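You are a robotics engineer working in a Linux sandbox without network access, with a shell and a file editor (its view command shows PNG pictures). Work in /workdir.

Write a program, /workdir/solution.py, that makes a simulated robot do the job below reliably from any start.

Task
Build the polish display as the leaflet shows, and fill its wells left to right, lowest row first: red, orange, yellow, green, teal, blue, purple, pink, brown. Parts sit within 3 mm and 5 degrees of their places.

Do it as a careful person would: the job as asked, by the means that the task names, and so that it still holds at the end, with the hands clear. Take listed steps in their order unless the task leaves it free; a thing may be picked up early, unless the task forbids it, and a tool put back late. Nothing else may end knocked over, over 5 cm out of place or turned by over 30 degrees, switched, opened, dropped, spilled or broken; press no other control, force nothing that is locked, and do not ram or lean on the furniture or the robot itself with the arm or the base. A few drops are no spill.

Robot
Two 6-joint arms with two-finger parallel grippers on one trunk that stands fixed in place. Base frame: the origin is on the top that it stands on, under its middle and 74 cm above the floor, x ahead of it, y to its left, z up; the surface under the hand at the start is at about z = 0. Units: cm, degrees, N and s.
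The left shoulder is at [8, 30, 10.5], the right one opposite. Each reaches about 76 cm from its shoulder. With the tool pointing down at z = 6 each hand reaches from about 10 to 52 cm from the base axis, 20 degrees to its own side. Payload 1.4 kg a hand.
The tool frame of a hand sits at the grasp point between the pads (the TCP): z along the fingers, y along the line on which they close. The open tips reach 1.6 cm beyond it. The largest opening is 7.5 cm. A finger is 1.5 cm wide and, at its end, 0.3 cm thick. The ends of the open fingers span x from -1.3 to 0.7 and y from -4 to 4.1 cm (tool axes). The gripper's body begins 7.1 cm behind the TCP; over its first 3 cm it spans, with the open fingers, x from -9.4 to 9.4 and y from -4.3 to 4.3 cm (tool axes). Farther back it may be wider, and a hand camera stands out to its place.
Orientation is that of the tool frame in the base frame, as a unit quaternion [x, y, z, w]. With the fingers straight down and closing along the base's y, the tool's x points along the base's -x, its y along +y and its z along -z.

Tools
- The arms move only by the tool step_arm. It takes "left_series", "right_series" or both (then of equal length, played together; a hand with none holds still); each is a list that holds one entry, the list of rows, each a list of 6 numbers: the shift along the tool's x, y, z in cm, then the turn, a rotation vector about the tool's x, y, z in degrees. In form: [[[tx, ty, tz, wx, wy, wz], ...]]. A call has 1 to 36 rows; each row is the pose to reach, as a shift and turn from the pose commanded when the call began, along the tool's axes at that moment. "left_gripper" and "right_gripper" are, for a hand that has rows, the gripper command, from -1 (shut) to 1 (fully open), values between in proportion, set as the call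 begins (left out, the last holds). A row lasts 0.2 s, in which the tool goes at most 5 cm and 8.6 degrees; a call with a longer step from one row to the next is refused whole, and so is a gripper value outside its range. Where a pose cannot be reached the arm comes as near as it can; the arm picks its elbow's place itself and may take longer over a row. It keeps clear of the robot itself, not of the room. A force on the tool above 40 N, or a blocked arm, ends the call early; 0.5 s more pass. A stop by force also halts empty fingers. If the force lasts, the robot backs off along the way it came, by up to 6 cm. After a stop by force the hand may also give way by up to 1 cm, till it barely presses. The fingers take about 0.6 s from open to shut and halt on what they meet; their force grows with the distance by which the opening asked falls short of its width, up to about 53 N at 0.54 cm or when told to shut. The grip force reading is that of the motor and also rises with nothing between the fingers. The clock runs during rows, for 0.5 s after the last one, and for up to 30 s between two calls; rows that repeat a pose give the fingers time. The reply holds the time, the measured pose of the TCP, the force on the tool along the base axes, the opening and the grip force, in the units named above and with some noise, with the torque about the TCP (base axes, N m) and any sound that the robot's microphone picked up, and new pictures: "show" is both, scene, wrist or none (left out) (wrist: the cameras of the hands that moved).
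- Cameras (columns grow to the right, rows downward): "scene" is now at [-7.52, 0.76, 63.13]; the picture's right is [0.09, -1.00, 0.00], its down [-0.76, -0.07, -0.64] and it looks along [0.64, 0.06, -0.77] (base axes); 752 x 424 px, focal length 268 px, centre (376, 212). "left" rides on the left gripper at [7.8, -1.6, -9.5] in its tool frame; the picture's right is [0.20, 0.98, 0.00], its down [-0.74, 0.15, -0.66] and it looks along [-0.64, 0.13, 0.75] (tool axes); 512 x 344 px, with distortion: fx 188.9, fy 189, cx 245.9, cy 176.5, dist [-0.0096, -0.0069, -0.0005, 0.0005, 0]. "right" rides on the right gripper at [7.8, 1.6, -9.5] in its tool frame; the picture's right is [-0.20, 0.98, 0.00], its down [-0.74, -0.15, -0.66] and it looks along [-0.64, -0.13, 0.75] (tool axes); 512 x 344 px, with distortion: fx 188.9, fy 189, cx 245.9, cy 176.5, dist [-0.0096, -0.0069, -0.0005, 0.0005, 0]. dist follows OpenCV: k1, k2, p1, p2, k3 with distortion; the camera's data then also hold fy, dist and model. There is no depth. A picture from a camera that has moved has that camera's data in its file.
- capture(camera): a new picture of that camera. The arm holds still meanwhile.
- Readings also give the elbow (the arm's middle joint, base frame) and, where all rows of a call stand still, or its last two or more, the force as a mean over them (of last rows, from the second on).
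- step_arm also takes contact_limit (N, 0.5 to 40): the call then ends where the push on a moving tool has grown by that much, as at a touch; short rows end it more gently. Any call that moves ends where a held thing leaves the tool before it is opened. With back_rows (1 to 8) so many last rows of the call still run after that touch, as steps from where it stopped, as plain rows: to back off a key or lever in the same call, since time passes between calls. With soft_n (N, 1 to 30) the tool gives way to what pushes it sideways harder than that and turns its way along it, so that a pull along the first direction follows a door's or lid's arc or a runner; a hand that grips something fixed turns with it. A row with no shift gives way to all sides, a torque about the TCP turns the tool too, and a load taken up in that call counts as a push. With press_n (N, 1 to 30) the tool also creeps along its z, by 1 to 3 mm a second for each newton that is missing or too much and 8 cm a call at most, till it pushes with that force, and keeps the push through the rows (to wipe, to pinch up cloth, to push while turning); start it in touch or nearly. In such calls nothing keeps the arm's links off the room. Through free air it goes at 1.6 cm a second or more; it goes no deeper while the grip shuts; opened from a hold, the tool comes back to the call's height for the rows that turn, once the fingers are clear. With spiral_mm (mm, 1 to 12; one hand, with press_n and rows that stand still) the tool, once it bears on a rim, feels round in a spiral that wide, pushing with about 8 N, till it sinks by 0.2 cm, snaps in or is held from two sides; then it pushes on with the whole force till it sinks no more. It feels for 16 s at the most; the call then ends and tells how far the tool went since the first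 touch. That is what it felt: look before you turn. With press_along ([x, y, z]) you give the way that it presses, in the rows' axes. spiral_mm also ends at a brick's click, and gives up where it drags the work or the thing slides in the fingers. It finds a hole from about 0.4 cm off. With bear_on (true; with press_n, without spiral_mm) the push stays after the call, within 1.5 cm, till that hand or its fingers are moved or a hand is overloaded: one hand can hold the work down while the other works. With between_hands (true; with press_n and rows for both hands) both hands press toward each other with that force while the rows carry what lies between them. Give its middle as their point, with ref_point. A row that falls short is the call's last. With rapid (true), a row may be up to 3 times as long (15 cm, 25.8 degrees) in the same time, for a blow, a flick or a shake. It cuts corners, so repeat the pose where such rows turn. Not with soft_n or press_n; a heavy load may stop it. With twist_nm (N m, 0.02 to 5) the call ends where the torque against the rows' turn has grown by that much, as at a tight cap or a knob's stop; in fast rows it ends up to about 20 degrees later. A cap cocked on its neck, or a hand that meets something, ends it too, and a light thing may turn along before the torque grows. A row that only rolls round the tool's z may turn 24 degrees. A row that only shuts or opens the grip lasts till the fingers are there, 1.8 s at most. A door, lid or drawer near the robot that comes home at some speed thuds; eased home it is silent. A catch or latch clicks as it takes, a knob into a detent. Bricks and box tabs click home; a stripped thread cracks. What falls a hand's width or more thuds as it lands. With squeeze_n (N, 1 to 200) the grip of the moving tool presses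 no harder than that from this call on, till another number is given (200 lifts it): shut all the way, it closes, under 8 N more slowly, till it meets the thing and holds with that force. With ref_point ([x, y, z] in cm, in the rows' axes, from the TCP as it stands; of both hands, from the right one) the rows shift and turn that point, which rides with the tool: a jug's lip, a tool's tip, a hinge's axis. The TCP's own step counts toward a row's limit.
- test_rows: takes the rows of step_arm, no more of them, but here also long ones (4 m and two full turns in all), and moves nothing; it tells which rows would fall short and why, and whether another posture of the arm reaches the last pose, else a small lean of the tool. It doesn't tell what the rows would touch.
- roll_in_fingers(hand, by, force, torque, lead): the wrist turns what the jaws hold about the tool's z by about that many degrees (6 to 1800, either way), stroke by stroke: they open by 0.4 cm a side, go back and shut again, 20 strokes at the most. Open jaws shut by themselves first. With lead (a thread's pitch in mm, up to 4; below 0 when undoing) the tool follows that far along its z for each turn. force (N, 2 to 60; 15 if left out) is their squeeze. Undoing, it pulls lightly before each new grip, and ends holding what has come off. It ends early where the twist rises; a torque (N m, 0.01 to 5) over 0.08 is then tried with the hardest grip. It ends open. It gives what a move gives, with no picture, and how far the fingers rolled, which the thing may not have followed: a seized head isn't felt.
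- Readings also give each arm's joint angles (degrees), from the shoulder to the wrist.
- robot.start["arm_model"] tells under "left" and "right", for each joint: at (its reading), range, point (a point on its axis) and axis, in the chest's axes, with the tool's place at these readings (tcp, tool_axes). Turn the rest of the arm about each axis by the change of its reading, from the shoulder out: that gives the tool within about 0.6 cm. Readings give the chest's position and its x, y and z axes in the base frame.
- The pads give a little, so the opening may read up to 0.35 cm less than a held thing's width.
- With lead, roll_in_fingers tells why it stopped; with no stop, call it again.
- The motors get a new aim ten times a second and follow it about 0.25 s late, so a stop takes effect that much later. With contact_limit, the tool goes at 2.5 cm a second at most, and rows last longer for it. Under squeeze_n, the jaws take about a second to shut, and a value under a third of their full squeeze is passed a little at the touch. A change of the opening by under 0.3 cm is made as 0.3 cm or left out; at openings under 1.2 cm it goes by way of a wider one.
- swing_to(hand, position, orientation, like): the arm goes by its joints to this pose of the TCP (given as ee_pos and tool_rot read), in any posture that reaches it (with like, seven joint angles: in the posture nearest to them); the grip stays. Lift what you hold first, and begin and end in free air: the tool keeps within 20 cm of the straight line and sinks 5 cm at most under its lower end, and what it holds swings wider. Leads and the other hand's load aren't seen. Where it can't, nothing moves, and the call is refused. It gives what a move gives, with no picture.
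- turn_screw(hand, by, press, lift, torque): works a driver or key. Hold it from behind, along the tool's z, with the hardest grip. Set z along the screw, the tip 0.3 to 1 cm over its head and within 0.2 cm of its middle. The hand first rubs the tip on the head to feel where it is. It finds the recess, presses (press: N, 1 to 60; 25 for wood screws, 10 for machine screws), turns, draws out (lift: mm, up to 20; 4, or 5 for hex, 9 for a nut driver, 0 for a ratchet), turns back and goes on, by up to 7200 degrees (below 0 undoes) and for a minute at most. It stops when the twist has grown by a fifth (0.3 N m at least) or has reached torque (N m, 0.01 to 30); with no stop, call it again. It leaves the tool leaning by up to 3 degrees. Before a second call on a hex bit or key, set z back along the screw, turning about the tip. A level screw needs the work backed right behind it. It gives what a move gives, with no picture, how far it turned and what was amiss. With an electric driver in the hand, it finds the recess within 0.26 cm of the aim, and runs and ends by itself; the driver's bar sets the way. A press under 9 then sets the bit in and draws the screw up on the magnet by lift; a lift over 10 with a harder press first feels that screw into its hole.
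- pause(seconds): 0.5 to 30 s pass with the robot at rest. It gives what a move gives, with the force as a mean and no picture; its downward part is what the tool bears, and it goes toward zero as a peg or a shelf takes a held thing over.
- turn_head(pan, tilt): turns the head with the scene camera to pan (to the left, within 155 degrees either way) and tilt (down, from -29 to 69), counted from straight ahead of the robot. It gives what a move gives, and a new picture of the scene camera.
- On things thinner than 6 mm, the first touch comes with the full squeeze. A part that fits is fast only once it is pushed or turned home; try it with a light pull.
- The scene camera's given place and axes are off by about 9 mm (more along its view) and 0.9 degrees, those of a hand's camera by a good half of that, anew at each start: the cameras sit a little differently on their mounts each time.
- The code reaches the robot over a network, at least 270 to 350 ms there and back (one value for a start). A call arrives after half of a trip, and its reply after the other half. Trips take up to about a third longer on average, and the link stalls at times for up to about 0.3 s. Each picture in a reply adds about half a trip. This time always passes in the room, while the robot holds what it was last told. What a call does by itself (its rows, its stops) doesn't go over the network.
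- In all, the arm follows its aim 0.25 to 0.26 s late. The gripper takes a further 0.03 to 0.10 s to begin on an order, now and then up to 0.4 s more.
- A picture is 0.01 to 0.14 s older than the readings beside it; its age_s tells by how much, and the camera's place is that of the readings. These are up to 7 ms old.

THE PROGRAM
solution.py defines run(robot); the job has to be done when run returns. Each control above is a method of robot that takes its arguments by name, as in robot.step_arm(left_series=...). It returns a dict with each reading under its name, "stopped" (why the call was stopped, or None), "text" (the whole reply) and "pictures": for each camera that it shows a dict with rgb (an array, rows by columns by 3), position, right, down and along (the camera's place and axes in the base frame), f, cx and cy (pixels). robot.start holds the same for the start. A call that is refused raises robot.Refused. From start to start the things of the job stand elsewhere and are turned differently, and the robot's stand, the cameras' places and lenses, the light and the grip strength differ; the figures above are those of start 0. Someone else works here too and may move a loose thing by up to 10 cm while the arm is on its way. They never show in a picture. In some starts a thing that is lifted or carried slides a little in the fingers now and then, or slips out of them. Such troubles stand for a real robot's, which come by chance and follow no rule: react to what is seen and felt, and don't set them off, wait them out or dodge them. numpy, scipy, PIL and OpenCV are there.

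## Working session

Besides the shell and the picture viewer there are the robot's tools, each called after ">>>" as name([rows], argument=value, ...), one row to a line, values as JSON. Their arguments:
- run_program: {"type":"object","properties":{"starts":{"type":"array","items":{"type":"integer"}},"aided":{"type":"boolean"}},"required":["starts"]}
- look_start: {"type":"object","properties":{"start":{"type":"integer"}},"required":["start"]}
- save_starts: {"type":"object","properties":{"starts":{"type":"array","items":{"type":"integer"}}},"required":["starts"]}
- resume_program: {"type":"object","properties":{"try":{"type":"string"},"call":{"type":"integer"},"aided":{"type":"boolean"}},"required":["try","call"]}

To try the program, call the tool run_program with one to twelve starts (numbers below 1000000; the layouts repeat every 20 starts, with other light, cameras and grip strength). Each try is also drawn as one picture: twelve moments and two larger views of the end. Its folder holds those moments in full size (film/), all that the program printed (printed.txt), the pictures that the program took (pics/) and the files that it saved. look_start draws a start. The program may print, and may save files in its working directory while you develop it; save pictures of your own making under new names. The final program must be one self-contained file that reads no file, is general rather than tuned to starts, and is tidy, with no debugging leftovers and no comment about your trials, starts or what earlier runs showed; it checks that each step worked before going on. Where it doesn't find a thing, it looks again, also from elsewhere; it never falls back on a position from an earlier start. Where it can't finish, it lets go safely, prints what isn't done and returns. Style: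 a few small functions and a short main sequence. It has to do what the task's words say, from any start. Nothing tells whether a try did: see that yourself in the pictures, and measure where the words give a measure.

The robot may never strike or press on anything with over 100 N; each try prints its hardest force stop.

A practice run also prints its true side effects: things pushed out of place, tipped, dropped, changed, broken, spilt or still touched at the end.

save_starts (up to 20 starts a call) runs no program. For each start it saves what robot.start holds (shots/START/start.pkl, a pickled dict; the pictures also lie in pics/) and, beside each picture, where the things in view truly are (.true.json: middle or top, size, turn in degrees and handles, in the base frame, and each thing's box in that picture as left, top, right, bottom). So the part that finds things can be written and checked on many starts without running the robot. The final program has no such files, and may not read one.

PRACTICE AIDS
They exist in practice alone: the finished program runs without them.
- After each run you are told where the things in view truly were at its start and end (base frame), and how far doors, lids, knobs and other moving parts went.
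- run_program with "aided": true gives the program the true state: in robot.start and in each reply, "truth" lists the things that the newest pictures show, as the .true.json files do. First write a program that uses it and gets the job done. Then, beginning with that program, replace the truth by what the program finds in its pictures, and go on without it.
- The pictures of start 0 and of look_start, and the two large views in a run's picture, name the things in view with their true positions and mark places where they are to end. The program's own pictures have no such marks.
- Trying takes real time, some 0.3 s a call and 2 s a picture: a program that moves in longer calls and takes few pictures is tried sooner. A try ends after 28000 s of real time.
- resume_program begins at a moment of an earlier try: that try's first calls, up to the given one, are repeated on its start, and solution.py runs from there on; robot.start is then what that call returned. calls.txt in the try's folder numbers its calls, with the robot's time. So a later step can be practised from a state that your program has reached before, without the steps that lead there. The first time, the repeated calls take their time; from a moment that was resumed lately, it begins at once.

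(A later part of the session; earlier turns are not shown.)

```bash
cd /workdir && cat dev/src/50_robot* dev/src/60_plan*
```

```text
# ---------------------------------------------------------------- the robot and what it sees

UNCHARTED = {PANELS: box((24, 60), (-70, 80), (0, 21)), BOTTLES: box((17, 60), (-70, 80), (0, 6))}  # where unfound ones may stand
SEEN = .45  # the share of a thing's edges that must be found
# The sudden moves that a thing may make: in the fingers, and on the table for the foot and for a loose thing.
SLIDES = spread(.3, 3), spread((.9, .03, .9), (.5, 10, .5))
PUSHES = {False: [spread((.7, .7, .02), (0, 0, 2.5))], True: [spread(.5, (2, 2, 4)), spread((1.8, 1.8, .1), (0, 0, 10))]}


def moved_edges(edges, T):
    return np.c_[apply(T, edges[:, :3]), edges[:, 3:6] @ T[:3, :3].T, edges[:, 6:9] @ T[:3, :3].T, edges[:, 9:]]


class Trouble(Exception):
    """A step that didn't work."""


class Arm(Hand):
    def __init__(self, world, name, side):
        super().__init__(world.ground, side)
        self.world, self.name, self.held, self.grip = world, name, None, None
        self.mount = Frame(self, CAMERA_MOUNT[side], spread(.38, .4))
        self.camera = Frame(self.mount, np.eye(4), spread(0, 0))
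        self.read(world.robot.start)
        self.command, self.free_moves, self.pressing, self.aligned = self.reading, 1, False, False

    def read(self, reply):
        self.take(pose(Rotation.from_quat(reply[self.name + '_tool_rot']).as_matrix(), reply[self.name + '_ee_pos']))
        self.opening = reply[self.name + '_width']
        if self.held and self.opening < self.grip['width'] - .55:
            self.held.reset(self.world.ground, NOWHERE, spread(0, 0))
            self.world.lose(self.release())

    def bodies(self, frames, opening):
        return hand_bodies(frames[6], opening, self.side) + [(body, frames[k]) for k, body in LINK_BODIES.items()]

    def solids(self, joints=None, opening=None):
        return np.vstack([body.planes @ inv(T) for body, T in self.bodies(self.frames(joints), opening or self.opening)])

    def hold(self, thing, grip):
        """Notes that the pads have shut on a thing, which lines it up with them."""
        thing.attach(self)
        self.held, self.grip, flat, thing.handled = thing, grip, grip['flat'], True
        thing.loosen(spread((.05, .4, .05), (4, .7, 4) if flat else 2.5), self.pose())
        self.filter.tie(self, thing, grip['pose'], np.diag(spread((9, .04, 9), (.6, 90, .6) if flat else 90) ** 2))

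    def release(self):
        thing, self.held = self.held, None
        if thing.parent is self:
            thing.attach(self.world.ground)
        return thing

    def step(self, readings, pressing, options):
        """One call of step_arm through poses as the motors read them; tells whether it got through."""
        rows, held = [(to_step(inv(self.command) @ T) / spread(1, 1)).tolist() for T in readings], self.held
        reply = self.world.take(self.world.robot.step_arm(**{self.name + '_series': [rows]}, **options))
        through = not reply['stopped'] and gap(readings[-1], self.reading)[0] < 1.5
        if pressing or self.pressing:
            # An arm that presses on something bends by more than its motors tell.
            self.shake(np.zeros(6), 4 if pressing else 1)
        moved, self.command, self.pressing = readings[-1] is not self.command, readings[-1], pressing
        if not through:
            self.command, self.free_moves = self.reading, 0
        elif moved and not pressing:
            # The tool comes to rest a little off its command, and differently each time.
            self.free_moves += 1
            self.command = self.command @ to_pose(to_step(inv(self.command) @ self.reading) * max(.2, 1 / self.free_moves))
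        if held and not self.held:
            raise Trouble(f'the {held.name} slipped out of the fingers')
        return through

    def play(self, joints, pressing=False, **options):
        """Takes the arm through true joint angles; tells whether it got through."""
        keys = [self.command, *self.readings_at(joints)]
        readings = [T for pair in zip(keys, keys[1:]) for T in between(*pair, 4.5, 8)]
        return all(self.step(readings[first:first + 36], pressing, options) for first in range(0, len(readings), 36))

    def follow(self, tools, **options):
        """Takes the tool through true poses."""
        return self.play(self.solve(np.array(tools)), **options)

    def move(self, tool, **options):
        """Takes the tool straight to a true pose."""
        return self.follow(between(self.pose(), tool), **options)

    def gripper(self, opening):
        return {self.name + '_gripper': float(np.clip(2 * opening / FULL_OPENING - 1, -1, 1))}

    def set_opening(self, opening):
        self.step([self.command] * 2, self.pressing, self.gripper(opening))


class World:
    def __init__(self, robot):
        self.robot, self.filter, self.things, self.surveying, self.stale = robot, Filter(), [], False, True
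        self.ground, self.neck = Known(self.filter), Known(self.filter)
        self.furniture = [planes(corners(POLE))]
        self.head = Frame(self.neck, np.eye(4), spread((.5, .5, .8), .6))
        self.left, self.right = self.arms = Arm(self, 'left', 1), Arm(self, 'right', -1)
        self.take(robot.start)

    def add(self, name, kind, *tones):
        self.things.append(Thing(self.ground, name, kind, tones))
        return self.things[-1]

    def found(self):
        return [thing for thing in self.things if thing.found]

    def lose(self, thing):
        thing.found, thing.hint, self.stale = False, thing.middle() if thing.middle()[2] > -9 else None, True

    def take(self, reply):
        """Takes in the readings and pictures of a reply."""
        self.pictures = {}
        for arm in self.arms:
            if arm.name + '_ee_pos' in reply:
                arm.read(reply)
        for arm in self.arms:
            if arm.name in reply['pictures']:
                arm.camera.reset(arm.mount, np.eye(4), spread(.02, .07))
                own = grown(np.delete(arm.solids(), CAMERA_SOLIDS, 0), .1)
                solids = np.vstack([own, grown(self.other(arm).solids(), .4)])
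                self.pictures[arm] = arm.lens = Picture(reply['pictures'][arm.name], arm.camera, solids)
        if 'scene' in reply['pictures']:
            data = reply['pictures']['scene']
            self.neck.place = pose(Rotation.from_matrix(np.c_[data['right'], data['down'], data['along']]).as_matrix(), data['position'])
            self.pictures[self.head] = Picture(data, self.head, grown(np.vstack([arm.solids() for arm in self.arms]), 1))
        return reply

    def other(self, arm):
        return self.right if arm is self.left else self.left

    def solids(self, without=(), floor=TRAY_TOP):
        """The table, the furniture and the things that no hand holds."""
        skip = (*without, *(arm.held for arm in self.arms))
        table = planes(corners(box(400, 400, (-30, floor))))
        walls = [planes(corners(wall) + self.foot.middle()) for wall in WALLS if self.foot.found]
        unfound = {thing.kind for thing in self.things if not thing.found and self.surveying and self.foot.found}
        zones = [planes(corners(zone)) for kind, zone in UNCHARTED.items() if kind in unfound]
        return np.vstack([[table] + walls + zones + self.furniture] + [thing.solids() for thing in self.things if thing not in skip])

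    def fit(self, picture, frame, edges, tones, least=SEEN):
        """Finds edges that ride on a frame in the picture and corrects the estimate; gives the share found."""
        if len(edges) < 15:
            return 0
        guess, derivative, covariance = self.filter.relation(frame, picture.camera)
        share, information, vector, _ = EdgeFit(picture, edges, tones, guess, covariance).best()
        if share > least:
            # However many edges there are, shading leaves a bias of some tenths of a pixel, and more where many are missing.
            middle = edges[:, :3].mean(0)
            bias = norm(apply(guess, middle)) * (.2 + 2.5 * max(0, .8 - share)) / picture.focal[0]
            lever = adjoint(shift(*middle))
            floor = lever @ np.diag(spread(bias, bias / norm(edges[:, :3].std(0)) / DEG) ** 2) @ lever.T
            soften = inv(np.eye(6) + information @ floor)
            self.filter.correct(derivative, soften @ information, soften @ vector)
        return share

    def edges_in_view(self, picture, thing):
        T, camera = thing.pose(), picture.camera.pose()
        edges = seen_edges(thing.shape, apply(inv(T), camera[:3, 3]))
        edges = edges[picture.contains(apply(inv(camera) @ T, edges[:, :3]))]
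        others = [grown(other.solids(), .1 if other.parent is self.ground else -.05) for other in self.found() if other is not thing]
        return edges[~hidden(camera[:3, 3], apply(T, edges[:, :3]), np.vstack(others + [picture.robot()]))] if len(edges) else edges

    def views(self, things):
        """Each thing's edges in each of the newest pictures, those that show most clearly first."""
        views = [(picture, thing, self.edges_in_view(picture, thing)) for picture in self.pictures.values() for thing in things]
        return sorted((view for view in views if len(view[2]) >= 15), key=lambda view: -len(view[2]) * (.2 if view[1] is self.foot else 1))

    def match(self, things):
        """Fits things to the newest pictures; gives the share of their edges that were found, and how many should show."""
        views = self.views(things)
        count = sum(len(edges) for _, _, edges in views)
        return sum(self.fit(picture, thing, edges, thing.tones) * len(edges) for picture, thing, edges in views) / (count + 8), count

    def clashes(self, thing):
        """Whether a thing is taken to be where another of its kind is."""
        points = apply(thing.pose(), thing.shape.balls[:, :3])
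        alike = [other for other in self.found() if other.kind is thing.kind and other is not thing]
        return any((distances(points, other.solids()).min(0) < .3).mean() > .2 for other in alike)

    def track(self, thing, riders=(), good=.7):
        """Like match(), for a thing that may have been pushed aside, with what rides on it, or have slid in the fingers."""
        before = self.filter.save()
        (share, count), best = self.match([thing, *riders]), self.filter.save()
        needed = max(share + .1, .4 + .6 * share, .5)
        axes, jumps = (thing.parent.pose(), SLIDES) if thing.parent in self.arms else (shift(*thing.middle()), PUSHES[thing.kind.loose])
        for jump in jumps:
            self.filter.restore(before)
            if share >= good or count < 30:
                break
            fits = [EdgeFit(picture, moved_edges(edges, inv(thing.pose()) @ part.pose()), part.tones, inv(picture.camera.pose()) @ thing.pose(), None)
                    for picture, part, edges in self.views([thing, *riders])]
            for step in likely_steps(fits, thing.doubt(jump, axes))[:2] if fits else ():
                self.filter.restore(before)
                thing.loosen(np.minimum(jump, spread(.3, 3)), axes)
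                thing.nudge(step)
                moved = self.match([thing, *riders])
                if moved[0] > needed and not self.clashes(thing):
                    (share, count), best, needed = moved, self.filter.save(), moved[0]
        self.filter.restore(best)
        return share, count

    def observe(self, target=None, good=.7):
        """Fits the display, a target and its neighbours to the newest pictures, or with no target all things."""
        if self.foot.found:
            self.track(self.foot, [part for part in self.display()[1:] if part is not target], .55)
        for thing in self.found():
            is_near = not target or target.parent is self.ground and norm(thing.middle() - target.middle()) < 15
            if is_near and thing.kind.loose and thing.seat is None and thing is not target:
                share, count = self.track(thing, good=.5)
                if share < .2 and count > 60 and thing.parent is self.ground:
                    self.lose(thing)
        return target and self.track(target, good=good)

    def look(self, arms, target=None, good=.7):
        """Takes pictures with the hands' cameras, once the arms have come to rest, and observes."""
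        self.take(self.robot.step_arm(**{arm.name + '_series': [[[0.] * 6] * 2] for arm in arms}, show='wrist'))
        return self.observe(target, good)

    def display(self):
        """The foot and the parts on it, but for the bottles."""
        return [self.foot] + [thing for thing in self.things if thing.seat is not None and thing.kind is not BOTTLES]

    def calibrate(self, arm):
        """Finds how the hand's camera sits, from the open fingers in its newest picture."""
        return self.fit(self.pictures[arm], arm, finger_edges(arm.opening), ('black',), .8)


# ---------------------------------------------------------------- planning

REST = {side: np.array([20. * side, -25, -15, -35, 0, 0]) for side in (1, -1)}


def distances(points, solids):
    """How far points lie outside solids, at least; solids are (..., 6, 4) and points (..., n, 3)."""
    return (points @ np.swapaxes(solids[..., :3], -1, -2) + solids[..., None, :, 3]).max(-1)


def clearance(bodies, solids, enough=3.):
    """For bodies, each with an array of poses, the room left to the solids at each pose."""
    room = np.full(len(bodies[0][1]), float(enough))
    for body, poses in bodies:
        points, radii = body.balls[:, :3], body.balls[:, 3]
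        middle = points.mean(0)
        rough = distances(poses[:, :3] @ np.r_[middle, 1], solids) - (norm(points - middle, axis=1) + radii).max()
        solid, at = np.nonzero(rough < np.minimum(room, enough))
        for i in range(0, len(at), 500):
            near = (solids[solid[i:i + 500]] @ poses[at[i:i + 500]]).astype(np.float32)
            fine = (near @ np.c_[points, np.ones(len(points))].T.astype(np.float32)).max(1) - radii
            np.minimum.at(room, at[i:i + 500], fine.min(1))
    return room


def room_at(arm, joints, solids, opening, load=None, enough=3.):
    """The room that an arm has at a series of joint angles, to solids and to itself; load is a shape and its pose in the hand."""
    frames = arm.frames(joints)
    bodies = arm.bodies(frames, opening) + ([(load[0], frames[6] @ load[1])] if load else [])
    room = clearance(bodies[:4] + bodies[5:], solids, enough)
    for k in (0, 1):
        ends = [(body, inv(frames[k]) @ T) for body, T in bodies[:4] + bodies[7:]]
        room = np.minimum(room, 3 * (clearance(ends, LINK_BODIES[k].planes, 1 + enough / 3) - 1))
    return room


def surroundings(arm, floor=TRAY_TOP):
    """All that an arm must keep clear of as things stand."""
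    other = arm.world.other(arm)
    return np.vstack([arm.world.solids(floor=floor), other.solids()] + ([other.held.solids()] if other.held else []))


def obstacles(arm, without=(), floor=TRAY_TOP):
    """All that an arm must keep clear of once the other has made way."""
    return np.vstack([arm.world.solids(without, floor), arm.world.other(arm).solids(REST[-arm.side], FULL_OPENING)])


def load_of(arm):
    return arm.held and (arm.held.shape, arm.held.local)


def sweep(arm, start, goal, cm):
    """Joint angles from start to goal, in steps in which no part of the hand goes much farther than cm."""
    tools = arm.frames(np.linspace(start, goal, 7))[6]
    tips = apply(tools, [(0, 0, 8), (9, 0, -10), (-9, 0, -10), (0, 10, 0)])
    return np.linspace(start, goal, int(6 * norm(np.diff(tips, axis=0), axis=-1).max() / cm) + 2)


def find_route(arm, goal, opening, margin):
    """Joint angles between which the arm can go straight, from where it is to the goal; None if none are found."""
    start, solids, load = arm.true_joints(), surroundings(arm), load_of(arm)
    ends = np.array([start, goal])
    end_room, end_places = room_at(arm, ends, solids, opening, load), arm.frames(ends)[6][:, :3, 3]

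    def is_free(a, b):
        joints = sweep(arm, a, b, 1.6)
        away = norm(arm.frames(joints)[6][:, None, :3, 3] - end_places, axis=-1)
        need = np.minimum(margin, (end_room - .25 + .12 * away).min(1))
        return arm.joint_room(joints).min() >= min(0, arm.joint_room(start)) and all(
            (room_at(arm, joints[k::3], solids, opening, load, margin) >= need[k::3]).all() for k in range(min(3, len(joints))))

    def shorten(route):
        last = next(k for k in range(len(route) - 1, 0, -1) if k == 1 or is_free(route[0], route[k]))
        return [route[0]] + (shorten(route[last:]) if last < len(route) - 1 else [route[-1]])

    if end_room[1] < -.2:
        return None
    if is_free(start, goal):
        return [start, goal]
    trees = [[start]], [[goal]]
    for attempt in range(400):
        own, other = trees[attempt % 2], trees[1 - attempt % 2]
        branch = own[RANDOM.integers(len(own))]
        tool = arm.frames(branch[-1])[6]
        if attempt % 6 < 4:
            via = arm.solve(shift(*RANDOM.normal((-2, 0, 6), 4)) @ tool @ to_pose(RANDOM.normal(size=6) * spread(0, 12) - (0, 0, 2, 0, 0, 0)))
        else:
            via = branch[-1] + RANDOM.uniform(0, .6) * (other[0][0] - branch[-1]) + RANDOM.normal((0, -8, -12, 0, 0, 0), 12)
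        if arm.joint_room(via) > 2 and is_free(branch[-1], via):
            own.append(branch + [via])
            for partner in sorted(other, key=lambda b: norm(b[-1] - via))[:2]:
                if is_free(via, partner[-1]):
                    return shorten((own[-1] + partner[::-1])[::-1 if attempt % 2 else 1])
    return None


def make_way(arm, solids):
    """Sends an idle arm to its rest if it is near solids."""
    if not arm.held and room_at(arm, arm.true_joints()[None], solids, arm.opening, enough=4)[0] < 3.9:
        travel(arm, REST[arm.side])


def travel(arm, goal, opening=None):
    """Takes the arm through free air to true joint angles."""
    if arm.joint_room(goal) < 0:
        raise Trouble(f'out of reach for the {arm.name} arm')
    widest = max(arm.opening, opening or 0)
    route = find_route(arm, goal, widest, 2.5) or find_route(arm, goal, widest, 1.2)
    if not route:
        raise Trouble(f'no free way for the {arm.name} arm')
    for a, b in zip(route, route[1:]):
        share = np.linspace(0, 1, len(sweep(arm, a, b, 3.)) + int(np.abs(b - a).max() / 10) + 1)[1:, None]
        if not arm.play(a + (b - a) * (share + share * share * (3 - 2 * share)) / 2, **arm.gripper(opening) if opening else {}):
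            raise Trouble(f'the {arm.name} arm was stopped on its way')


def view_doubt(arm, joints, targets, solids, point):
    """How unsure one picture from these joint angles would leave things near a point; targets are shapes with their poses."""
    camera, lens = arm.frames(joints)[6] @ CAMERA_MOUNT[arm.side], arm.lens
    solids = np.vstack([solids, grown(np.delete(arm.solids(joints), CAMERA_SOLIDS, 0), .6)])
    doubt = 0
    for shape, T in targets:
        edges = seen_edges(shape, apply(inv(T), camera[:3, 3]))[::2]
        edges = edges[lens.contains(apply(inv(camera) @ T, edges[:, :3]), 20)]
        others = [other.planes @ inv(U) for other, U in targets if U is not T]
        edges = edges[~hidden(camera[:3, 3], apply(T, edges[:, :3]), np.vstack([solids] + [grown(o, -.05) for o in others]))]
        _, normals, derivative = EdgeFit(lens, edges, (), inv(camera) @ T, None).lay(np.zeros(6))
        rows = np.einsum('ni,nij->nj', normals, derivative) @ adjoint(shift(*apply(inv(T), point)))
        doubt += np.diag(inv(rows.T @ rows + np.diag(spread(.5, 3) ** -2.))) @ (1, 1, 1, 20, 20, 20)
    return doubt


def viewpoints(arm, point, near, far, n=4000):
    """Random joint angles at which the hand's camera has a point in the part of its picture that the hand leaves free."""
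    way = unit(RANDOM.normal(size=(n, 3)))
    way[:, 2] = -np.abs(way[:, 2])
    right = unit(np.cross(Z, way) + RANDOM.normal(size=(n, 3)) * .4)
    down = unit(np.cross(way, right))
    cameras = shift(*(point - way * RANDOM.uniform(near, far, (n, 1))).T)
    cameras[:, :3, :3] = np.stack([np.cross(down, way), down, way], -1)
    cameras = cameras @ turn(Y, RANDOM.uniform(-25, 25, n)) @ turn(X, RANDOM.uniform(-32, -15, n))
    joints = arm.solve(cameras @ inv(CAMERA_MOUNT[arm.side]))
    return joints[arm.joint_room(joints) > 4]


def find_view(arm, targets, point, solids):
    """The joint angles from which the hand's camera best sees shapes at their poses, near a point; None if there are none."""
    joints = np.vstack([arm.true_joints(), viewpoints(arm, point, 15, 45)])
    blocking = np.vstack([solids] + [shape.planes @ inv(T) for shape, T in targets])
    joints = joints[room_at(arm, joints, blocking, arm.opening, enough=3.) > 2.9][:60]
    return min(joints, default=None, key=lambda q: view_doubt(arm, q, targets, solids, point) * (1 + norm(q - arm.true_joints()) / 300))
```

```bash
cd /workdir && cat dev/src/65_grips* dev/src/70_skills*
```

```text
# ---------------------------------------------------------------- choosing grips

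APPROACH = shift(z=-np.array([0, 2, 3.5, 6, 9]))  # the way between a grip and its stand-off
FINGER_GAP, RELEASE_GAP = .7, .35


def within_reach(arm, series, needed):
    """Series of tool poses, each cut short, after the needed ones, where the arm reaches no farther."""
    for k in range(needed, series.shape[-3]):
        reached = arm.joint_room(arm.solve(series[..., k, :, :])) > 5
        series[..., k, :, :] = np.where(reached[..., None, None], series[..., k, :, :], series[..., k - 1, :, :])
    return series


def approach(arm, tools):
    return within_reach(arm, tools[..., None, :, :] @ APPROACH, 3)


def lift(arm, tools, heights=(2.6, 4)):
    return within_reach(arm, shift(z=np.array(heights)) @ tools[..., None, :, :], 1)


def strain(arm, tools, openings, solids, least=.15, degrees=3.):
    """The cost of candidates, each a series of tool poses; infinite where one is out of reach or has too little room."""
    joints = arm.solve(tools)
    openings, slack = np.broadcast_to(openings, joints.shape[:2]), arm.joint_room(joints).min(1)
    room = np.where(slack > degrees, 1.5, -9.)
    for k in range(tools.shape[1]):
        ok = room > least
        if ok.any():
            room[ok] = np.minimum(room[ok], room_at(arm, joints[ok, k], solids, openings[ok, k], enough=1.5))
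    twist = ((joints[:, 0, 4:] / 80) ** 2).sum(1)
    return np.where(room > least, .6 / np.maximum(room - least + .3, .3) + 8 / np.maximum(slack, 3) + twist, np.inf)


def picking_costs(arm, thing, grips):
    tools, openings = thing.pose() @ grips['pose'], grips['width'] + 2 * FINGER_GAP
    way = approach(arm, tools)
    cost = strain(arm, way, openings[:, None], obstacles(arm, floor=min(TRAY_TOP, thing.lowest()) + .1))
    ok = cost < np.inf
    cost[ok] += strain(arm, lift(arm, tools[ok]), grips['width'][ok, None], obstacles(arm, [thing])) / 4
    # Better a long approach, and fingers that stay above the trays.
    cost -= 3 * clearance(hand_bodies(tools, openings, arm.side), planes(corners(box(400, 400, (-9, TRAY_TOP))))[None], .4)
    return cost + 3 - .2 * norm(way[:, -1, :3, 3] - tools[:, :3, 3], axis=1) + grips['carrying']


def inserting_costs(arm, thing, grips, seat, allowance=0.):
    """The cost of putting a thing on its seat, for each grip and each of its ways in."""
    own = clearance(hand_bodies(grips['pose'], grips['width'] + 2 * RELEASE_GAP, arm.side), thing.shape.planes)
    ways = arm.world.foot.pose() @ seat @ thing.kind.ways
    cost = np.full((len(grips), len(ways)), np.inf)
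    grip, way = np.nonzero(np.tile((own > .15 - allowance) & (grips['inserting'] < np.inf), (len(ways), 1)).T)
    for k in range(ways.shape[1]):
        reached = arm.joint_room(arm.solve(ways[way, k] @ grips['pose'][grip])) > 3 - 10 * allowance
        grip, way = grip[reached], way[reached]
    keys = ways[way] @ grips['pose'][grip, None]
    tools = np.concatenate([approach(arm, keys[:, -1]), keys[:, thing.kind.stops], lift(arm, keys[:, 0], (0, 1.5))], 1)
    widths = grips['width'][grip, None] + 2 * RELEASE_GAP * (np.arange(tools.shape[1]) < len(APPROACH))
    cost[grip, way] = strain(arm, tools, widths, obstacles(arm, [thing]), thing.kind.room - allowance, 3 - 10 * allowance)
    return cost + grips['inserting'][:, None]


def find_handover(giver, held, thing, costs):
    """Where the giver, with the grip held, can pass a thing to the other hand in one of the cheapest of its grips.
    Gives the giver's joint angles and the other hand's grip."""
    world, taker = giver.world, giver.world.other(giver)
    order = np.argsort(costs)[:min(300, np.isfinite(costs).sum())]
    grips, costs, room = thing.kind.grips[order], costs[order], 1.5
    for back, retreat in ((0, 0), (2, 0), (4.5, 0), (9, 0), (0, 2), (0, 4.5)) if len(order) else ():
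        bodies = hand_bodies(held['pose'] @ shift(z=-retreat), held['width'] + (2 * FINGER_GAP if back == 0 else 0), giver.side)
        solids = np.vstack([body.planes @ inv(T) for body, T in bodies] + [thing.shape.planes] * (retreat == 0))
        bodies = hand_bodies(grips['pose'] @ shift(z=-back), grips['width'] + (2 * FINGER_GAP if retreat == 0 else 0), taker.side)
        room = np.minimum(room, clearance(bodies, solids, 1.5))
    if not np.any(room > .35) or not len(order):
        return None
    grips, costs = grips[room > .35][:60], (costs + .6 / np.maximum(room, .1))[room > .35][:60]
    tools = shift(*RANDOM.uniform((16, -14, 12), (40, 14, 34), (5000, 3)).T)
    tools[:, :3, :3] = Rotation.from_quat(RANDOM.normal(size=(5000, 4))).as_matrix()
    tools = tools[giver.joint_room(giver.solve(tools)) > 8][:500]
    places = tools @ inv(held['pose'])
    slack = np.minimum(taker.joint_room(taker.solve(places[:, None] @ grips['pose'])), giver.joint_room(giver.solve(tools))[:, None])
    total = np.where(slack > 8, costs + 10 / np.maximum(slack, 8) + .04 * tools[:, 2:3, 3], np.inf)
    total[clearance([(thing.shape, places)], world.solids([thing])) < 2.9] = np.inf
    best = np.argsort(total, axis=None)[:min(400, np.isfinite(total).sum())]
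    where, which = np.unravel_index(best, total.shape)
    takes, widths = places[where, None] @ grips['pose'][which, None] @ APPROACH, grips['width'][which, None] + 2 * FINGER_GAP
    free = strain(giver, tools[where, None] @ APPROACH[::4], held['width'] + 2 * FINGER_GAP, world.solids([thing]), 1.4)
    free += strain(taker, takes, widths, world.solids([thing]), 1.4)
    for k in np.flatnonzero(free < np.inf)[:40]:
        joints = giver.solve(tools[where[k]])
        if strain(taker, takes[k:k + 1], widths[k], giver.solids(joints, held['width']), .3)[0] < np.inf:
            return joints, grips[which[k]]
    return None


def plan_handover(giver, held, thing, inserting, twice=True):
    """A handover after which the thing can be put in, or else can be handed back so that it can."""
    taker = giver.world.other(giver)
    plan = find_handover(giver, held, thing, inserting[taker])
    for _ in range(6 if twice and not plan else 0):
        via = find_handover(giver, held, thing, thing.kind.grips['carrying'] + RANDOM.uniform(0, 4, len(thing.kind.grips)))
        if via and find_handover(taker, via[1], thing, inserting[giver]):
            return via
    return plan


def inserting_table(world, thing, seat):
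    return {arm: inserting_costs(arm, thing, thing.kind.grips, seat).min(1) for arm in world.arms}


def plan_pick(world, thing, seat):
    """The arm and the grip with which to pick a thing up; where it can, the same that put it in."""
    grips, inserting = thing.kind.grips, inserting_table(world, thing, seat)
    picking = np.array([picking_costs(arm, thing, grips) for arm in world.arms])
    picking += RANDOM.uniform(0, .05 + .5 * thing.misses, picking.shape)
    total = picking + [inserting[arm] for arm in world.arms]
    if total.min() < np.inf:
        side, index = np.unravel_index(total.argmin(), total.shape)
        return world.arms[side], grips[index]
    best = np.argsort(picking, axis=None)[:np.isfinite(picking).sum()]
    for twice, candidates in ((False, best[:150]), (True, best[:30:3])):
        for side, index in zip(*np.unravel_index(candidates, picking.shape)):
            if plan_handover(world.arms[side], grips[index], thing, inserting, twice):
                return world.arms[side], grips[index]
    raise Trouble(f'no grip fits the {thing.name}')


# ---------------------------------------------------------------- handling the parts

def creep(arm, tool, thing):
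    """Takes the open hand straight to a pose at a thing, if the way is free, and stops at a touch."""
    joints = arm.solve(np.array(between(arm.pose(), tool)))
    solids = surroundings(arm, min(TRAY_TOP, thing.lowest()))
    room = room_at(arm, np.vstack([arm.true_joints(), joints]), solids, arm.opening)
    if arm.joint_room(joints).min() < 0 or room.min() < min(room[0], 0) - .1:
        raise Trouble(f'that grip no longer fits the {thing.name}')
    arm.play(joints, contact_limit=12)


def close_in(arm, thing, grip):
    """Brings the open fingers round a thing, checking on the way that it is still there, and shuts them."""
    world, way = arm.world, arm.solve(approach(arm, thing.pose() @ grip['pose']))
    is_held = thing.parent in world.arms
    make_way(world.other(arm), np.vstack([arm.solids(joints) for joints in way[::4]]))
    travel(arm, way[-1], grip['width'] + 2 * FINGER_GAP)
    stand_off = arm.pose()
    try:
        for step in range(5):
            share, count = world.look(world.arms if is_held else [arm], thing)
            if share < .35 and count > 30 and not is_held:
                world.lose(thing)
                raise Trouble(f'the {thing.name} is not where it was')
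            tool = thing.pose() @ grip['pose']
            if step == 4 or gap(arm.pose(), tool)[0] < .15:
                break
            creep(arm, tool @ APPROACH[0 if step else 2], thing)
        if gap(arm.pose(), tool)[0] > .5:
            raise Trouble(f'the fingers met something at the {thing.name}')
        arm.set_opening(0)
        if not -.45 < arm.opening - grip['width'] < .25:
            arm.set_opening(max(arm.opening, grip['width']) + 2 * FINGER_GAP)
            raise Trouble(f'the fingers missed the {thing.name}')
    except Trouble:
        arm.move(stand_off)
        raise


def pick(thing, arm, grip):
    close_in(arm, thing, grip)
    if thing.kind is PANELS and thing.pose()[2, 2] > .9 and not thing.handled:
        arm.world.furniture.append(planes(apply(thing.pose(), corners(RACK))))
    arm.hold(thing, grip)
    if not arm.move(lift(arm, arm.pose())[-1]):
        raise Trouble(f'the {thing.name} is stuck')


def let_go(arm, room):
    arm.release()
    arm.set_opening(arm.grip['width'] + 2 * room)
    arm.move(approach(arm, arm.pose())[-1])


def put_down(arm, n=3000):
    """Lays the held thing on a free spot in front of the foot."""
    world, thing = arm.world, arm.held
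    spots = world.foot.pose() @ shift(*RANDOM.uniform((-25, -8, 0), (-12, 8, 0), (n, 3)).T) @ turn(Z, RANDOM.uniform(0, 360, n))
    places = spots @ np.array(thing.kind.rests)[RANDOM.integers(len(thing.kind.rests), size=n)]
    tools = places[clearance([(thing.shape, places)], obstacles(arm, floor=-9)) > 1] @ inv(thing.local)
    cost = strain(arm, np.concatenate([approach(arm, tools), lift(arm, tools)], 1), arm.opening + 2 * FINGER_GAP, obstacles(arm, floor=0), 0)
    if not np.isfinite(cost).any():
        raise Trouble(f'no room to put the {thing.name} down')
    travel(world.other(arm), REST[-arm.side])
    travel(arm, arm.solve(lift(arm, tools[cost.argmin()])[-1]))
    arm.move(shift(z=-.3) @ tools[cost.argmin()], contact_limit=10)
    let_go(arm, FINGER_GAP)


def hand_over(giver, joints, grip):
    thing, taker = giver.held, giver.world.other(giver)
    make_way(taker, np.vstack([giver.solids(joints), thing.shape.planes @ inv(giver.frames(joints)[6] @ thing.local)]))
    travel(giver, joints)
    close_in(taker, thing, grip)
    taker.hold(thing, grip)
    let_go(giver, FINGER_GAP)


def site(world, seat):
    """Where a seat is now: the display sways a little, so it goes by the parts that carry the seat."""
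    seated = world.display()[1:]
    carriers = [thing for thing in seated if thing.kind is SHELVES and norm(thing.seat[[0, 2], 3] - seat[[0, 2], 3]) < 1]
    carriers = carriers or [thing for thing in seated if thing.kind is PANELS and seat[2, 3] > FOOT_TOP]
    offsets = [apply(thing.local @ inv(thing.seat), seat[:3, 3]) - seat[:3, 3] for thing in carriers]
    return world.foot.pose() @ shift(*np.mean(offsets or [(0, 0, 0)], axis=0)) @ seat


def misfit(world, thing, seat):
    """How far a thing's underside is off a seat, sideways and upward, and by how many degrees it is turned."""
    errors = inv(site(world, seat)) @ thing.pose() @ turn(Z, np.arange(0, 360, thing.kind.span))
    error = errors[errors[:, 0, 0].argmax()]
    base = corners(thing.shape.bounds)[::2]
    moves = apply(error, base) - base
    return norm(moves[:, :2], axis=1).max(), moves[:, 2].max(), gap(error, np.eye(4))[1]


def watch(arm, thing, place, keep_clear):
    """Brings an idle arm's camera to where it sees a thing at a place, and the display."""
    world = arm.world
    marks = sorted(world.display()[1:], key=lambda part: norm(part.middle() - place[:3, 3]))[:2] or [world.foot]
    targets = [(thing.shape, place)] + [(t.shape, t.pose()) for t in marks]
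    view = find_view(arm, targets, place[:3, 3], np.vstack([world.solids(marks + [thing]), grown(keep_clear, .5)]))
    if view is not None:
        travel(arm, view)


def line_up(arm, seat, way):
    """Brings the held thing to the beginning of a way into a seat, under the eyes of both hands."""
    world, thing = arm.world, arm.held
    first, dipped, last = site(world, seat) @ way[[0, 1, -1]]
    hover = arm.solve(lift(arm, first @ inv(thing.local), (0, 1.5))[-1])
    swept = np.vstack([arm.solids(hover), arm.solids(arm.solve(last @ inv(thing.local)))])
    make_way(world.other(arm), np.vstack([swept, thing.shape.planes @ inv(first)]))
    travel(arm, hover)
    watch(world.other(arm), thing, dipped, swept)
    thing.loosen(spread((.2, .03, .2), (.5, 2, .5)), arm.pose())
    for step in range(5):
        world.look(world.arms, thing)
        tool = site(world, seat) @ way[0] @ inv(thing.local)
        if step == 4 or step and gap(arm.pose(), tool)[0] < .13:
            break
        arm.move(tool)


def far_end_down(thing):
    """A lean of the held header that bears down on the end away from the wrist, where the arm gives way more."""
    lean = np.clip(.25 * inv(TOOL @ thing.local)[1, 3], -2.5, 2.5) * (thing.kind is HEADERS)
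    return about((0, 2.5 * lean, 0), turn(X, lean))


def work_in(arm, seat, way):
    """Presses the held thing along a way into a seat, and looks at it."""
    world, thing = arm.world, arm.held
    nudge = shift(*RANDOM.normal(size=2) * min(.1, .05 * thing.misses))
    keys = site(world, seat) @ nudge @ way @ inv(thing.local)
    arm.follow([T for pair in zip(keys, keys[1:]) for T in between(*pair, .25, 1.5)], pressing=True, contact_limit=25)
    for part in world.display()[1:]:
        part.loosen(spread((0, .1, 0), (.5, 0, 0)) if part.kind is PANELS else spread((0, .15, 0), 0))
    thing.loosen(spread((.15, .03, .15), (1.5, 2.5, 1.5)), arm.pose())
    return world.look(world.arms, thing)[0]


def insert(arm, seat, way):
    """Works the held thing into its seat, and lets go once it is in."""
    world, thing = arm.world, arm.held
    way = way @ far_end_down(thing)
    line_up(arm, seat, way)
    work_in(arm, seat, way)
    sideways, upward, _ = misfit(world, thing, seat)
    if sideways > .8 or upward > .55 + max(0, way[-1, 2, 3]):
        arm.move(lift(arm, arm.pose(), (2, 2.7, 3.5))[-1])
        raise Trouble(f'the {thing.name} did not go in')
    let_go(arm, RELEASE_GAP)
    for part in world.display()[1:]:
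        part.reset(world.foot, part.seat, seated_doubt(part))
    confirm(world, thing, seat)


def confirm(world, thing, seat):
    """Checks that a thing sits on its seat, and takes it to be there from now on."""
    thing.seat = None
    thing.reset(world.foot, inv(world.foot.pose()) @ site(world, seat), spread(.06, .4))
    for arm in (None, *world.arms):
        if arm:
            watch(arm, thing, thing.pose(), world.other(arm).solids())
        seen = world.look(world.arms, thing, good=.9)[0] > SEEN
        sideways, upward, degrees = misfit(world, thing, seat)
        if seen and max(sideways, upward) < .28 and degrees < 4:
            thing.seat = seat
            return thing.reset(world.foot, seat, seated_doubt(thing))
    thing.attach(world.ground)
    if not seen:
        world.lose(thing)
    raise Trouble(f'the {thing.name} does not sit right')


def seated_doubt(thing):
    return spread((.03, .03, .02), (.3, .05, .15)) if thing.kind is PANELS else spread((.04, .04 + .005 * thing.seat[2, 3], .02), .3)


def advance(world, thing, seat):
    """Takes the next step toward getting a thing on its seat."""
    arm = thing.parent
    if arm not in world.arms:
        return pick(thing, *plan_pick(world, thing, seat))
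    held = np.array([arm.grip], GRIP)
    held['pose'] = inv(thing.local)
    costs = inserting_costs(arm, thing, held, seat, .2)[0]
    if costs.min() < np.inf:
        return insert(arm, seat, thing.kind.ways[(costs + RANDOM.uniform(0, thing.misses, len(costs))).argmin()])
    plan = plan_handover(arm, held[0], thing, inserting_table(world, thing, seat))
    if plan:
        return hand_over(arm, *plan)
    put_down(arm)
    raise Trouble(f'that grip cannot bring the {thing.name} to its seat')
```

```bash
cd /workdir && cat dev/src/80_search* dev/src/90_main*; for f in dev/v_sure.py dev/v_soft.py dev/v_tie.py dev/v_slide.py dev/v_matt.py; do echo "## $f"; cat $f; done
```

```text
# ---------------------------------------------------------------- finding the parts

TABLE = box((2, 66), (-62, 76), 0)


class Evidence:
    """A picture in the tones of a thing, with NaN where the robot or a known thing could be taken for it."""

    def __init__(self, world, picture, thing):
        self.picture, camera = picture, picture.camera.pose()
        self.eye, self.to_camera = camera[:3, 3], inv(camera)
        pixels = np.stack(np.meshgrid(*(np.arange(1., n, 4) for n in picture.size)), -1)
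        rays = unit(picture.rays(pixels)) @ camera[:3, :3].T
        ends = self.eye + rays * (self.eye[2] / np.maximum(-rays[:, 2:], .1))
        alike = [t for t in world.found() if t.kind is LEAFLETS or t.tones[0] in TONES or thing.tones[0] not in TONES]
        solids = np.vstack([grown(t.solids(), .2) for t in alike] + [picture.robot()])
        covered = np.concatenate([hidden(self.eye, part, solids) for part in np.array_split(ends, 10)]).reshape(pixels.shape[:2])
        mask = cv2.resize(np.where(covered, np.nan, 0), tuple(picture.size), interpolation=cv2.INTER_NEAREST).astype(np.float32)
        mask[[0, -1]] = mask[:, [0, -1]] = np.nan
        self.images = [cv2.GaussianBlur(np.maximum(picture.tone(tone), .25), (0, 0), .8) + mask for tone in thing.tones]
        self.near_tone = cv2.dilate(np.nan_to_num(self.images[0]), np.ones((7, 7))) - (.85 if thing.tones[0] == 'white' else .6)

    def has_tone(self, points):
        return sample(self.near_tone, self.picture.project(apply(self.to_camera, points))) > 0

    def contrast(self, poses, edges, reach):
        """For each pose of a shape, how clearly its tones end at its edges, from -1 to 1, and the share of them in view."""
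        place, face1, face2, radius, tone, is_rim = edges[:, :3], edges[:, 6:9], edges[:, 9:12], edges[:, 12:13], edges[:, 13], edges[:, 14:15]
        eyes = np.einsum('nji,nj->ni', poses[:, :3, :3], self.eye - poses[:, :3, 3])
        facing1, facing2 = (eyes @ face.T - (place * face).sum(1) - norm(eyes, axis=1)[:, None] * edges[:, 15] for face in (face1, face2))
        shows = np.where(is_rim.T, facing1 > 0, facing1 * facing2 < 0)
        out = np.where(is_rim, face2, .75 * (face1 + face2))
        inner, outer = (self.picture.project(apply(self.to_camera @ poses, place + (radius + s * reach) * out)) for s in (-1, 1))
        steps = np.choose(tone.astype(int), [sample(image, inner) - sample(image, outer) for image in self.images])
        total = shows.sum(1) + 1
        return (np.tanh(4 * np.nan_to_num(steps)) * shows).sum(1) / total, (shows & ~np.isnan(steps)).sum(1) / total


def likeliest_pose(views, thing):
    """The pose on the table at which a thing matches the evidence best."""
    kind, edges = thing.kind, thing.shape.edges
    rests = np.array(kind.rests if thing.handled or kind is BOTTLES else kind.rests[:1])
    yaw, top = (180, TRAY_TOP) if kind.loose else (25, 0)

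    def poses(guesses):
        return shift(*guesses.T[:3]) @ turn(Z, guesses[:, 3]) @ rests[guesses[:, 4].astype(int)]

    def scores(guesses, reach, count):
        some, places = edges[RANDOM.permutation(len(edges))[:count]], poses(guesses)
        clear, in_view = np.sum([view.contrast(places, some, reach) for view in views], axis=0)
        return clear / (in_view + 1) - .02 * (guesses[:, 2] - top / 2) ** 2 - .02 * (guesses[:, 4] >= 1)

    batches = []
    for _ in range(20 * len(rests) if kind.loose else 8):
        guesses = RANDOM.uniform((*TABLE[:2, 0], 0, -yaw, 0), (*TABLE[:2, 1], top, yaw, len(rests)), (20000, 5))
        cores = apply(poses(guesses), thing.shape.balls[:, :3].mean(0, keepdims=True))[:, 0]
        votes = np.sum([view.has_tone(cores) for view in views], axis=0)
        guesses = guesses[votes >= max(1, (votes.max() + 1) // 2)]
        if len(guesses):
            batches.append(guesses[np.argsort(-scores(guesses, .7, 40))[:10 if kind.loose else 30]])
    if not batches:
        return None
    guesses = np.vstack(batches)
    scatter = np.linspace(0, 1.5, 30)[:, None] * (1, 1, .5, 2 / norm(np.ptp(thing.shape.bounds[:2], axis=1)) / DEG, 0)
    for keep, reach, count in ((len(guesses), 0, 200), (120, .7, 70), (50, .6, 120), (20, .5, 200), (8, .4, 300), (4, .4, 400)):
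        tries = guesses[:keep, None] + RANDOM.normal(size=(30, 5))[:30 if reach else 1] * scatter[:30 if reach else 1] * reach
        if kind is SHELVES and reach:
            tries[:, -2:] = guesses[:keep, None]
            tries[:, -2:, :2] += poses(guesses[:keep])[:, None, :2, 1] * np.array(WELL_Y[::2])[:, None]
        score = scores(tries.reshape(-1, 5), reach or .7, count).reshape(len(tries), -1)
        order = np.argsort(-score.max(1))
        guesses = tries[order, score.argmax(1)[order]]
    return poses(guesses)[0]


def detect(world, pictures, thing):
    """Looks for a thing all over some pictures. One picture vouches for a white thing; others need two from different sides."""
    views = [Evidence(world, picture, thing) for picture in pictures]
    T = likeliest_pose(views, thing)
    if T is None:
        return
    middle, witnesses = apply(T, thing.shape.middle), []
    for view in views:
        clear, in_view = np.ravel(view.contrast(T[None], thing.shape.edges, .4))
        if clear > (.5 if thing.kind is SHELVES else .3):
            witnesses.append(view)
    if not witnesses:
        return
    thing.hint, rays = middle, unit(middle - [view.eye for view in witnesses])
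    if thing.tones[0] == 'white' or (rays @ rays.T).min() < np.cos(20 * DEG):
        camera, before = witnesses[-1].picture.camera, world.filter.save()
        thing.reset(camera, inv(camera.pose()) @ T, spread(.6, 4))
        thing.attach(world.ground)
        loose = thing.kind.loose
        lying = thing.doubt(spread((9, 9, .5 if loose else .05), (*thing.kind.slant, 90)), shift(*middle) @ turn(Z, np.arctan2(-T[0, 1], T[1, 1]) / DEG))
        world.filter.tie(thing, world.ground, shift(z=TRAY_TOP / 2 * loose - apply(T, thing.shape.balls[:, :3])[:, 2].min()) @ T, lying)
        thing.found = max(world.fit(view.picture, thing, world.edges_in_view(view.picture, thing), thing.tones) for view in witnesses[::-1]) > SEEN
        if not thing.found or world.clashes(thing):
            world.filter.restore(before)


def peer(arm, spot, pictures):
    """Takes a picture of a spot with a hand's camera, from above and from a new side; None if it can't get there."""
    world = arm.world
    joints = viewpoints(arm, spot, 22, 42, 8000)
    joints = joints[room_at(arm, joints, obstacles(arm), arm.opening) > 2.9]
    if arm.held or not len(joints):
        return None
    eyes = (arm.frames(joints)[6] @ CAMERA_MOUNT[arm.side])[:, :3, 3]
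    rays, earlier = unit(spot - eyes), unit(spot - [picture.camera.pose()[:3, 3] for picture in pictures])
    goal = joints[(np.maximum((rays @ earlier.T).max(1), .85) + .4 * rays[:, 2] + norm(joints - REST[arm.side], axis=1) / 1500).argmin()]
    try:
        make_way(world.other(arm), arm.solids(goal))
        travel(arm, goal)
    except Trouble:
        return None
    world.look([arm])
    return world.pictures[arm]


def overview(world, pan):
    """Takes a picture with the head's camera."""
    world.take(world.robot.turn_head(pan=pan, tilt=55))
    world.observe()
    return world.pictures[world.head]


def search_pictures(world, pictures):
    """Takes pictures from more and more places, mostly of the spots where the missing things seem to be."""
    for arm in world.arms:
        if not arm.held:
            travel(arm, REST[arm.side])
    for pan in (20, -15, 0, 40, -35):
        if len(pictures) < 2 or not world.foot.found:
            yield overview(world, pan)
    if not world.foot.found:
        raise Trouble('the foot is nowhere to be seen')
    for arm in world.arms:
        if not arm.aligned:
            arm.aligned = True
            yield peer(arm, world.foot.middle() + 8 * arm.side * Y, pictures)
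    for attempt in range(12):
        hints = [thing.hint for thing in world.things if not thing.found and thing.hint is not None]
        spot = hints[attempt % len(hints)] if hints and attempt % 3 < 2 else world.foot.middle() + RANDOM.uniform((-20, -50, 2), (15, 45, 2))
        near, far = world.arms[::1 if spot[1] > 0 else -1]
        yield peer(near, spot, pictures) or peer(far, spot, pictures)


def search(world):
    """Looks for the missing things until all are found, or there is nowhere left to look from."""
    pictures, count = [], len(world.filter.blocks)
    try:
        for picture in filter(None, search_pictures(world, pictures)):
            picture.camera = Frame(picture.camera, np.eye(4), spread(0, 0))
            picture.camera.attach(world.ground)
            pictures.append(picture)
            for thing in world.things:
                if not thing.found:
                    detect(world, pictures[:2] + pictures[2:][-4:], thing)
            if world.found() == world.things:
                break
    finally:
        world.filter.truncate(count)
    world.stale = False
    for thing in world.things:
        if thing.kind.loose and thing.parent is world.ground:
            thing.loosen(spread(.2, 1))


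def survey(world):
    """Learns how the hands' cameras sit, lifts the hands out of the way and finds the parts."""
    for arm in world.arms:
        world.calibrate(arm)
    for arm in world.arms:
        arm.move(shift(0, -2 * arm.side, 6) @ arm.pose() @ turn(Y, -20))
    world.surveying = True
    search(world)
    world.surveying = False


# ---------------------------------------------------------------- the job

COLOURS = 'red', 'orange', 'yellow', 'green', 'teal', 'blue', 'purple', 'pink', 'brown'
TRIES = 6


def list_steps(world):
    """The leaflet's steps in their order, each as the parts that can go on a seat, and that seat on the foot."""
    world.add('leaflet', LEAFLETS, 'white')
    world.foot = world.add('foot', FEET, 'white')
    panels = [world.add('side panel', PANELS, 'black') for _ in range(2)]
    shelves = [world.add('shelf', SHELVES, 'white') for _ in range(3)]
    rail, *rows, top = (shift(x, 0, SLOT_FLOOR + height) for _, _, height, x, _, _ in STEPS)
    wells = [row @ shift(0, y, WELL_FLOOR) for row in rows for y in WELL_Y]
    return ([(panels, shift(0, y, SLOT_FLOOR)) for y in (SLOT_Y, -SLOT_Y)] + [(shelves, row) for row in rows]
            + [([world.add('rail', RAILS, 'gold')], rail)]
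            + [([world.add(colour + ' bottle', BOTTLES, colour, 'gold')], well) for colour, well in zip(COLOURS, wells)]
            + [([world.add('header', HEADERS, 'rose')], top)])


def install(world, things, seat):
    """Gets one of these things on the seat, and tries again after each trouble."""
    troubles = 0
    while not any(thing.seat is seat for thing in things):
        loose = [thing for thing in things if thing.seat is None]
        thing = loose[0]
        try:
            if world.stale or not any(thing.found for thing in loose):
                search(world)
            thing = min(loose, key=lambda t: (not t.found, t.parent not in world.arms, t.middle()[1] + 10 * t.misses))
            if not thing.found:
                raise Trouble(f'the {thing.name} is nowhere to be seen')
            advance(world, thing, seat)
        except (Trouble, world.robot.Refused) as trouble:
            thing.misses, troubles = thing.misses + 1, troubles + 1
            if troubles == TRIES:
                raise Trouble(trouble)
            print(f'Trying again: {trouble}.')


def clear_hands(world):
    for arm in world.arms:
        if arm.held:
            put_down(arm)
    for arm in world.arms:
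        travel(arm, REST[arm.side])


def run(robot):
    world = World(robot)
    steps = list_steps(world)
    try:
        survey(world)
        for things, seat in steps:
            install(world, things, seat)
    except (Trouble, robot.Refused) as trouble:
        print(f'Giving up: {trouble}.')
    try:
        clear_hands(world)
    except (Trouble, robot.Refused) as trouble:
        print(f'The hands are not parked: {trouble}.')
    missing = [thing.name for thing in world.things if thing.kind.loose and thing.seat is None]
    print('Not in place: ' + ', '.join(missing) + '.' if missing else 'The display is built and filled.')
## dev/v_sure.py
_offs=EdgeFit.offsets
import inspect
_src=open('/workdir/dev/src/30_vision.py').read(); _a=_src.index('    def settle('); _b=_src.index('    def best(')
_body=_src[_a:_b].replace("weight = clear / (1","weight = clear * np.where(self.edges[:,10]<1,%f,1) / (1"%ARG[0])
exec('class _T:\n'+_body); EdgeFit.settle=_T.settle
## dev/v_soft.py
_settle=EdgeFit.settle
def _s(self,step,N=ARG[0]):
    share,information,vector,step=_settle(self,step); k=1/(1+len(self.edges)/N)
    return share,information*k,vector*k,step
EdgeFit.settle=_s
## dev/v_tie.py
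_lo=Frame.loosen
def _l(self,dev,axes=None,S=ARG[0]):
    if np.allclose(dev,spread((.2,.03,.2),(.5,2,.5))) and self.parent.grip['flat']:
        arm=self.parent; _lo(self,spread((.2,.05,.2),(1,2,1)),axes); self.filter.tie(arm,self,arm.grip['pose'],np.diag(spread((9,.06,9),(S,90,S))**2))
    else: _lo(self,dev,axes)
Frame.loosen=_l
## dev/v_slide.py
SLIDES=spread((.3,.15,.3),(1,3,1)),SLIDES[1]
## dev/v_matt.py
HEADER.edges[:,15]=0
```

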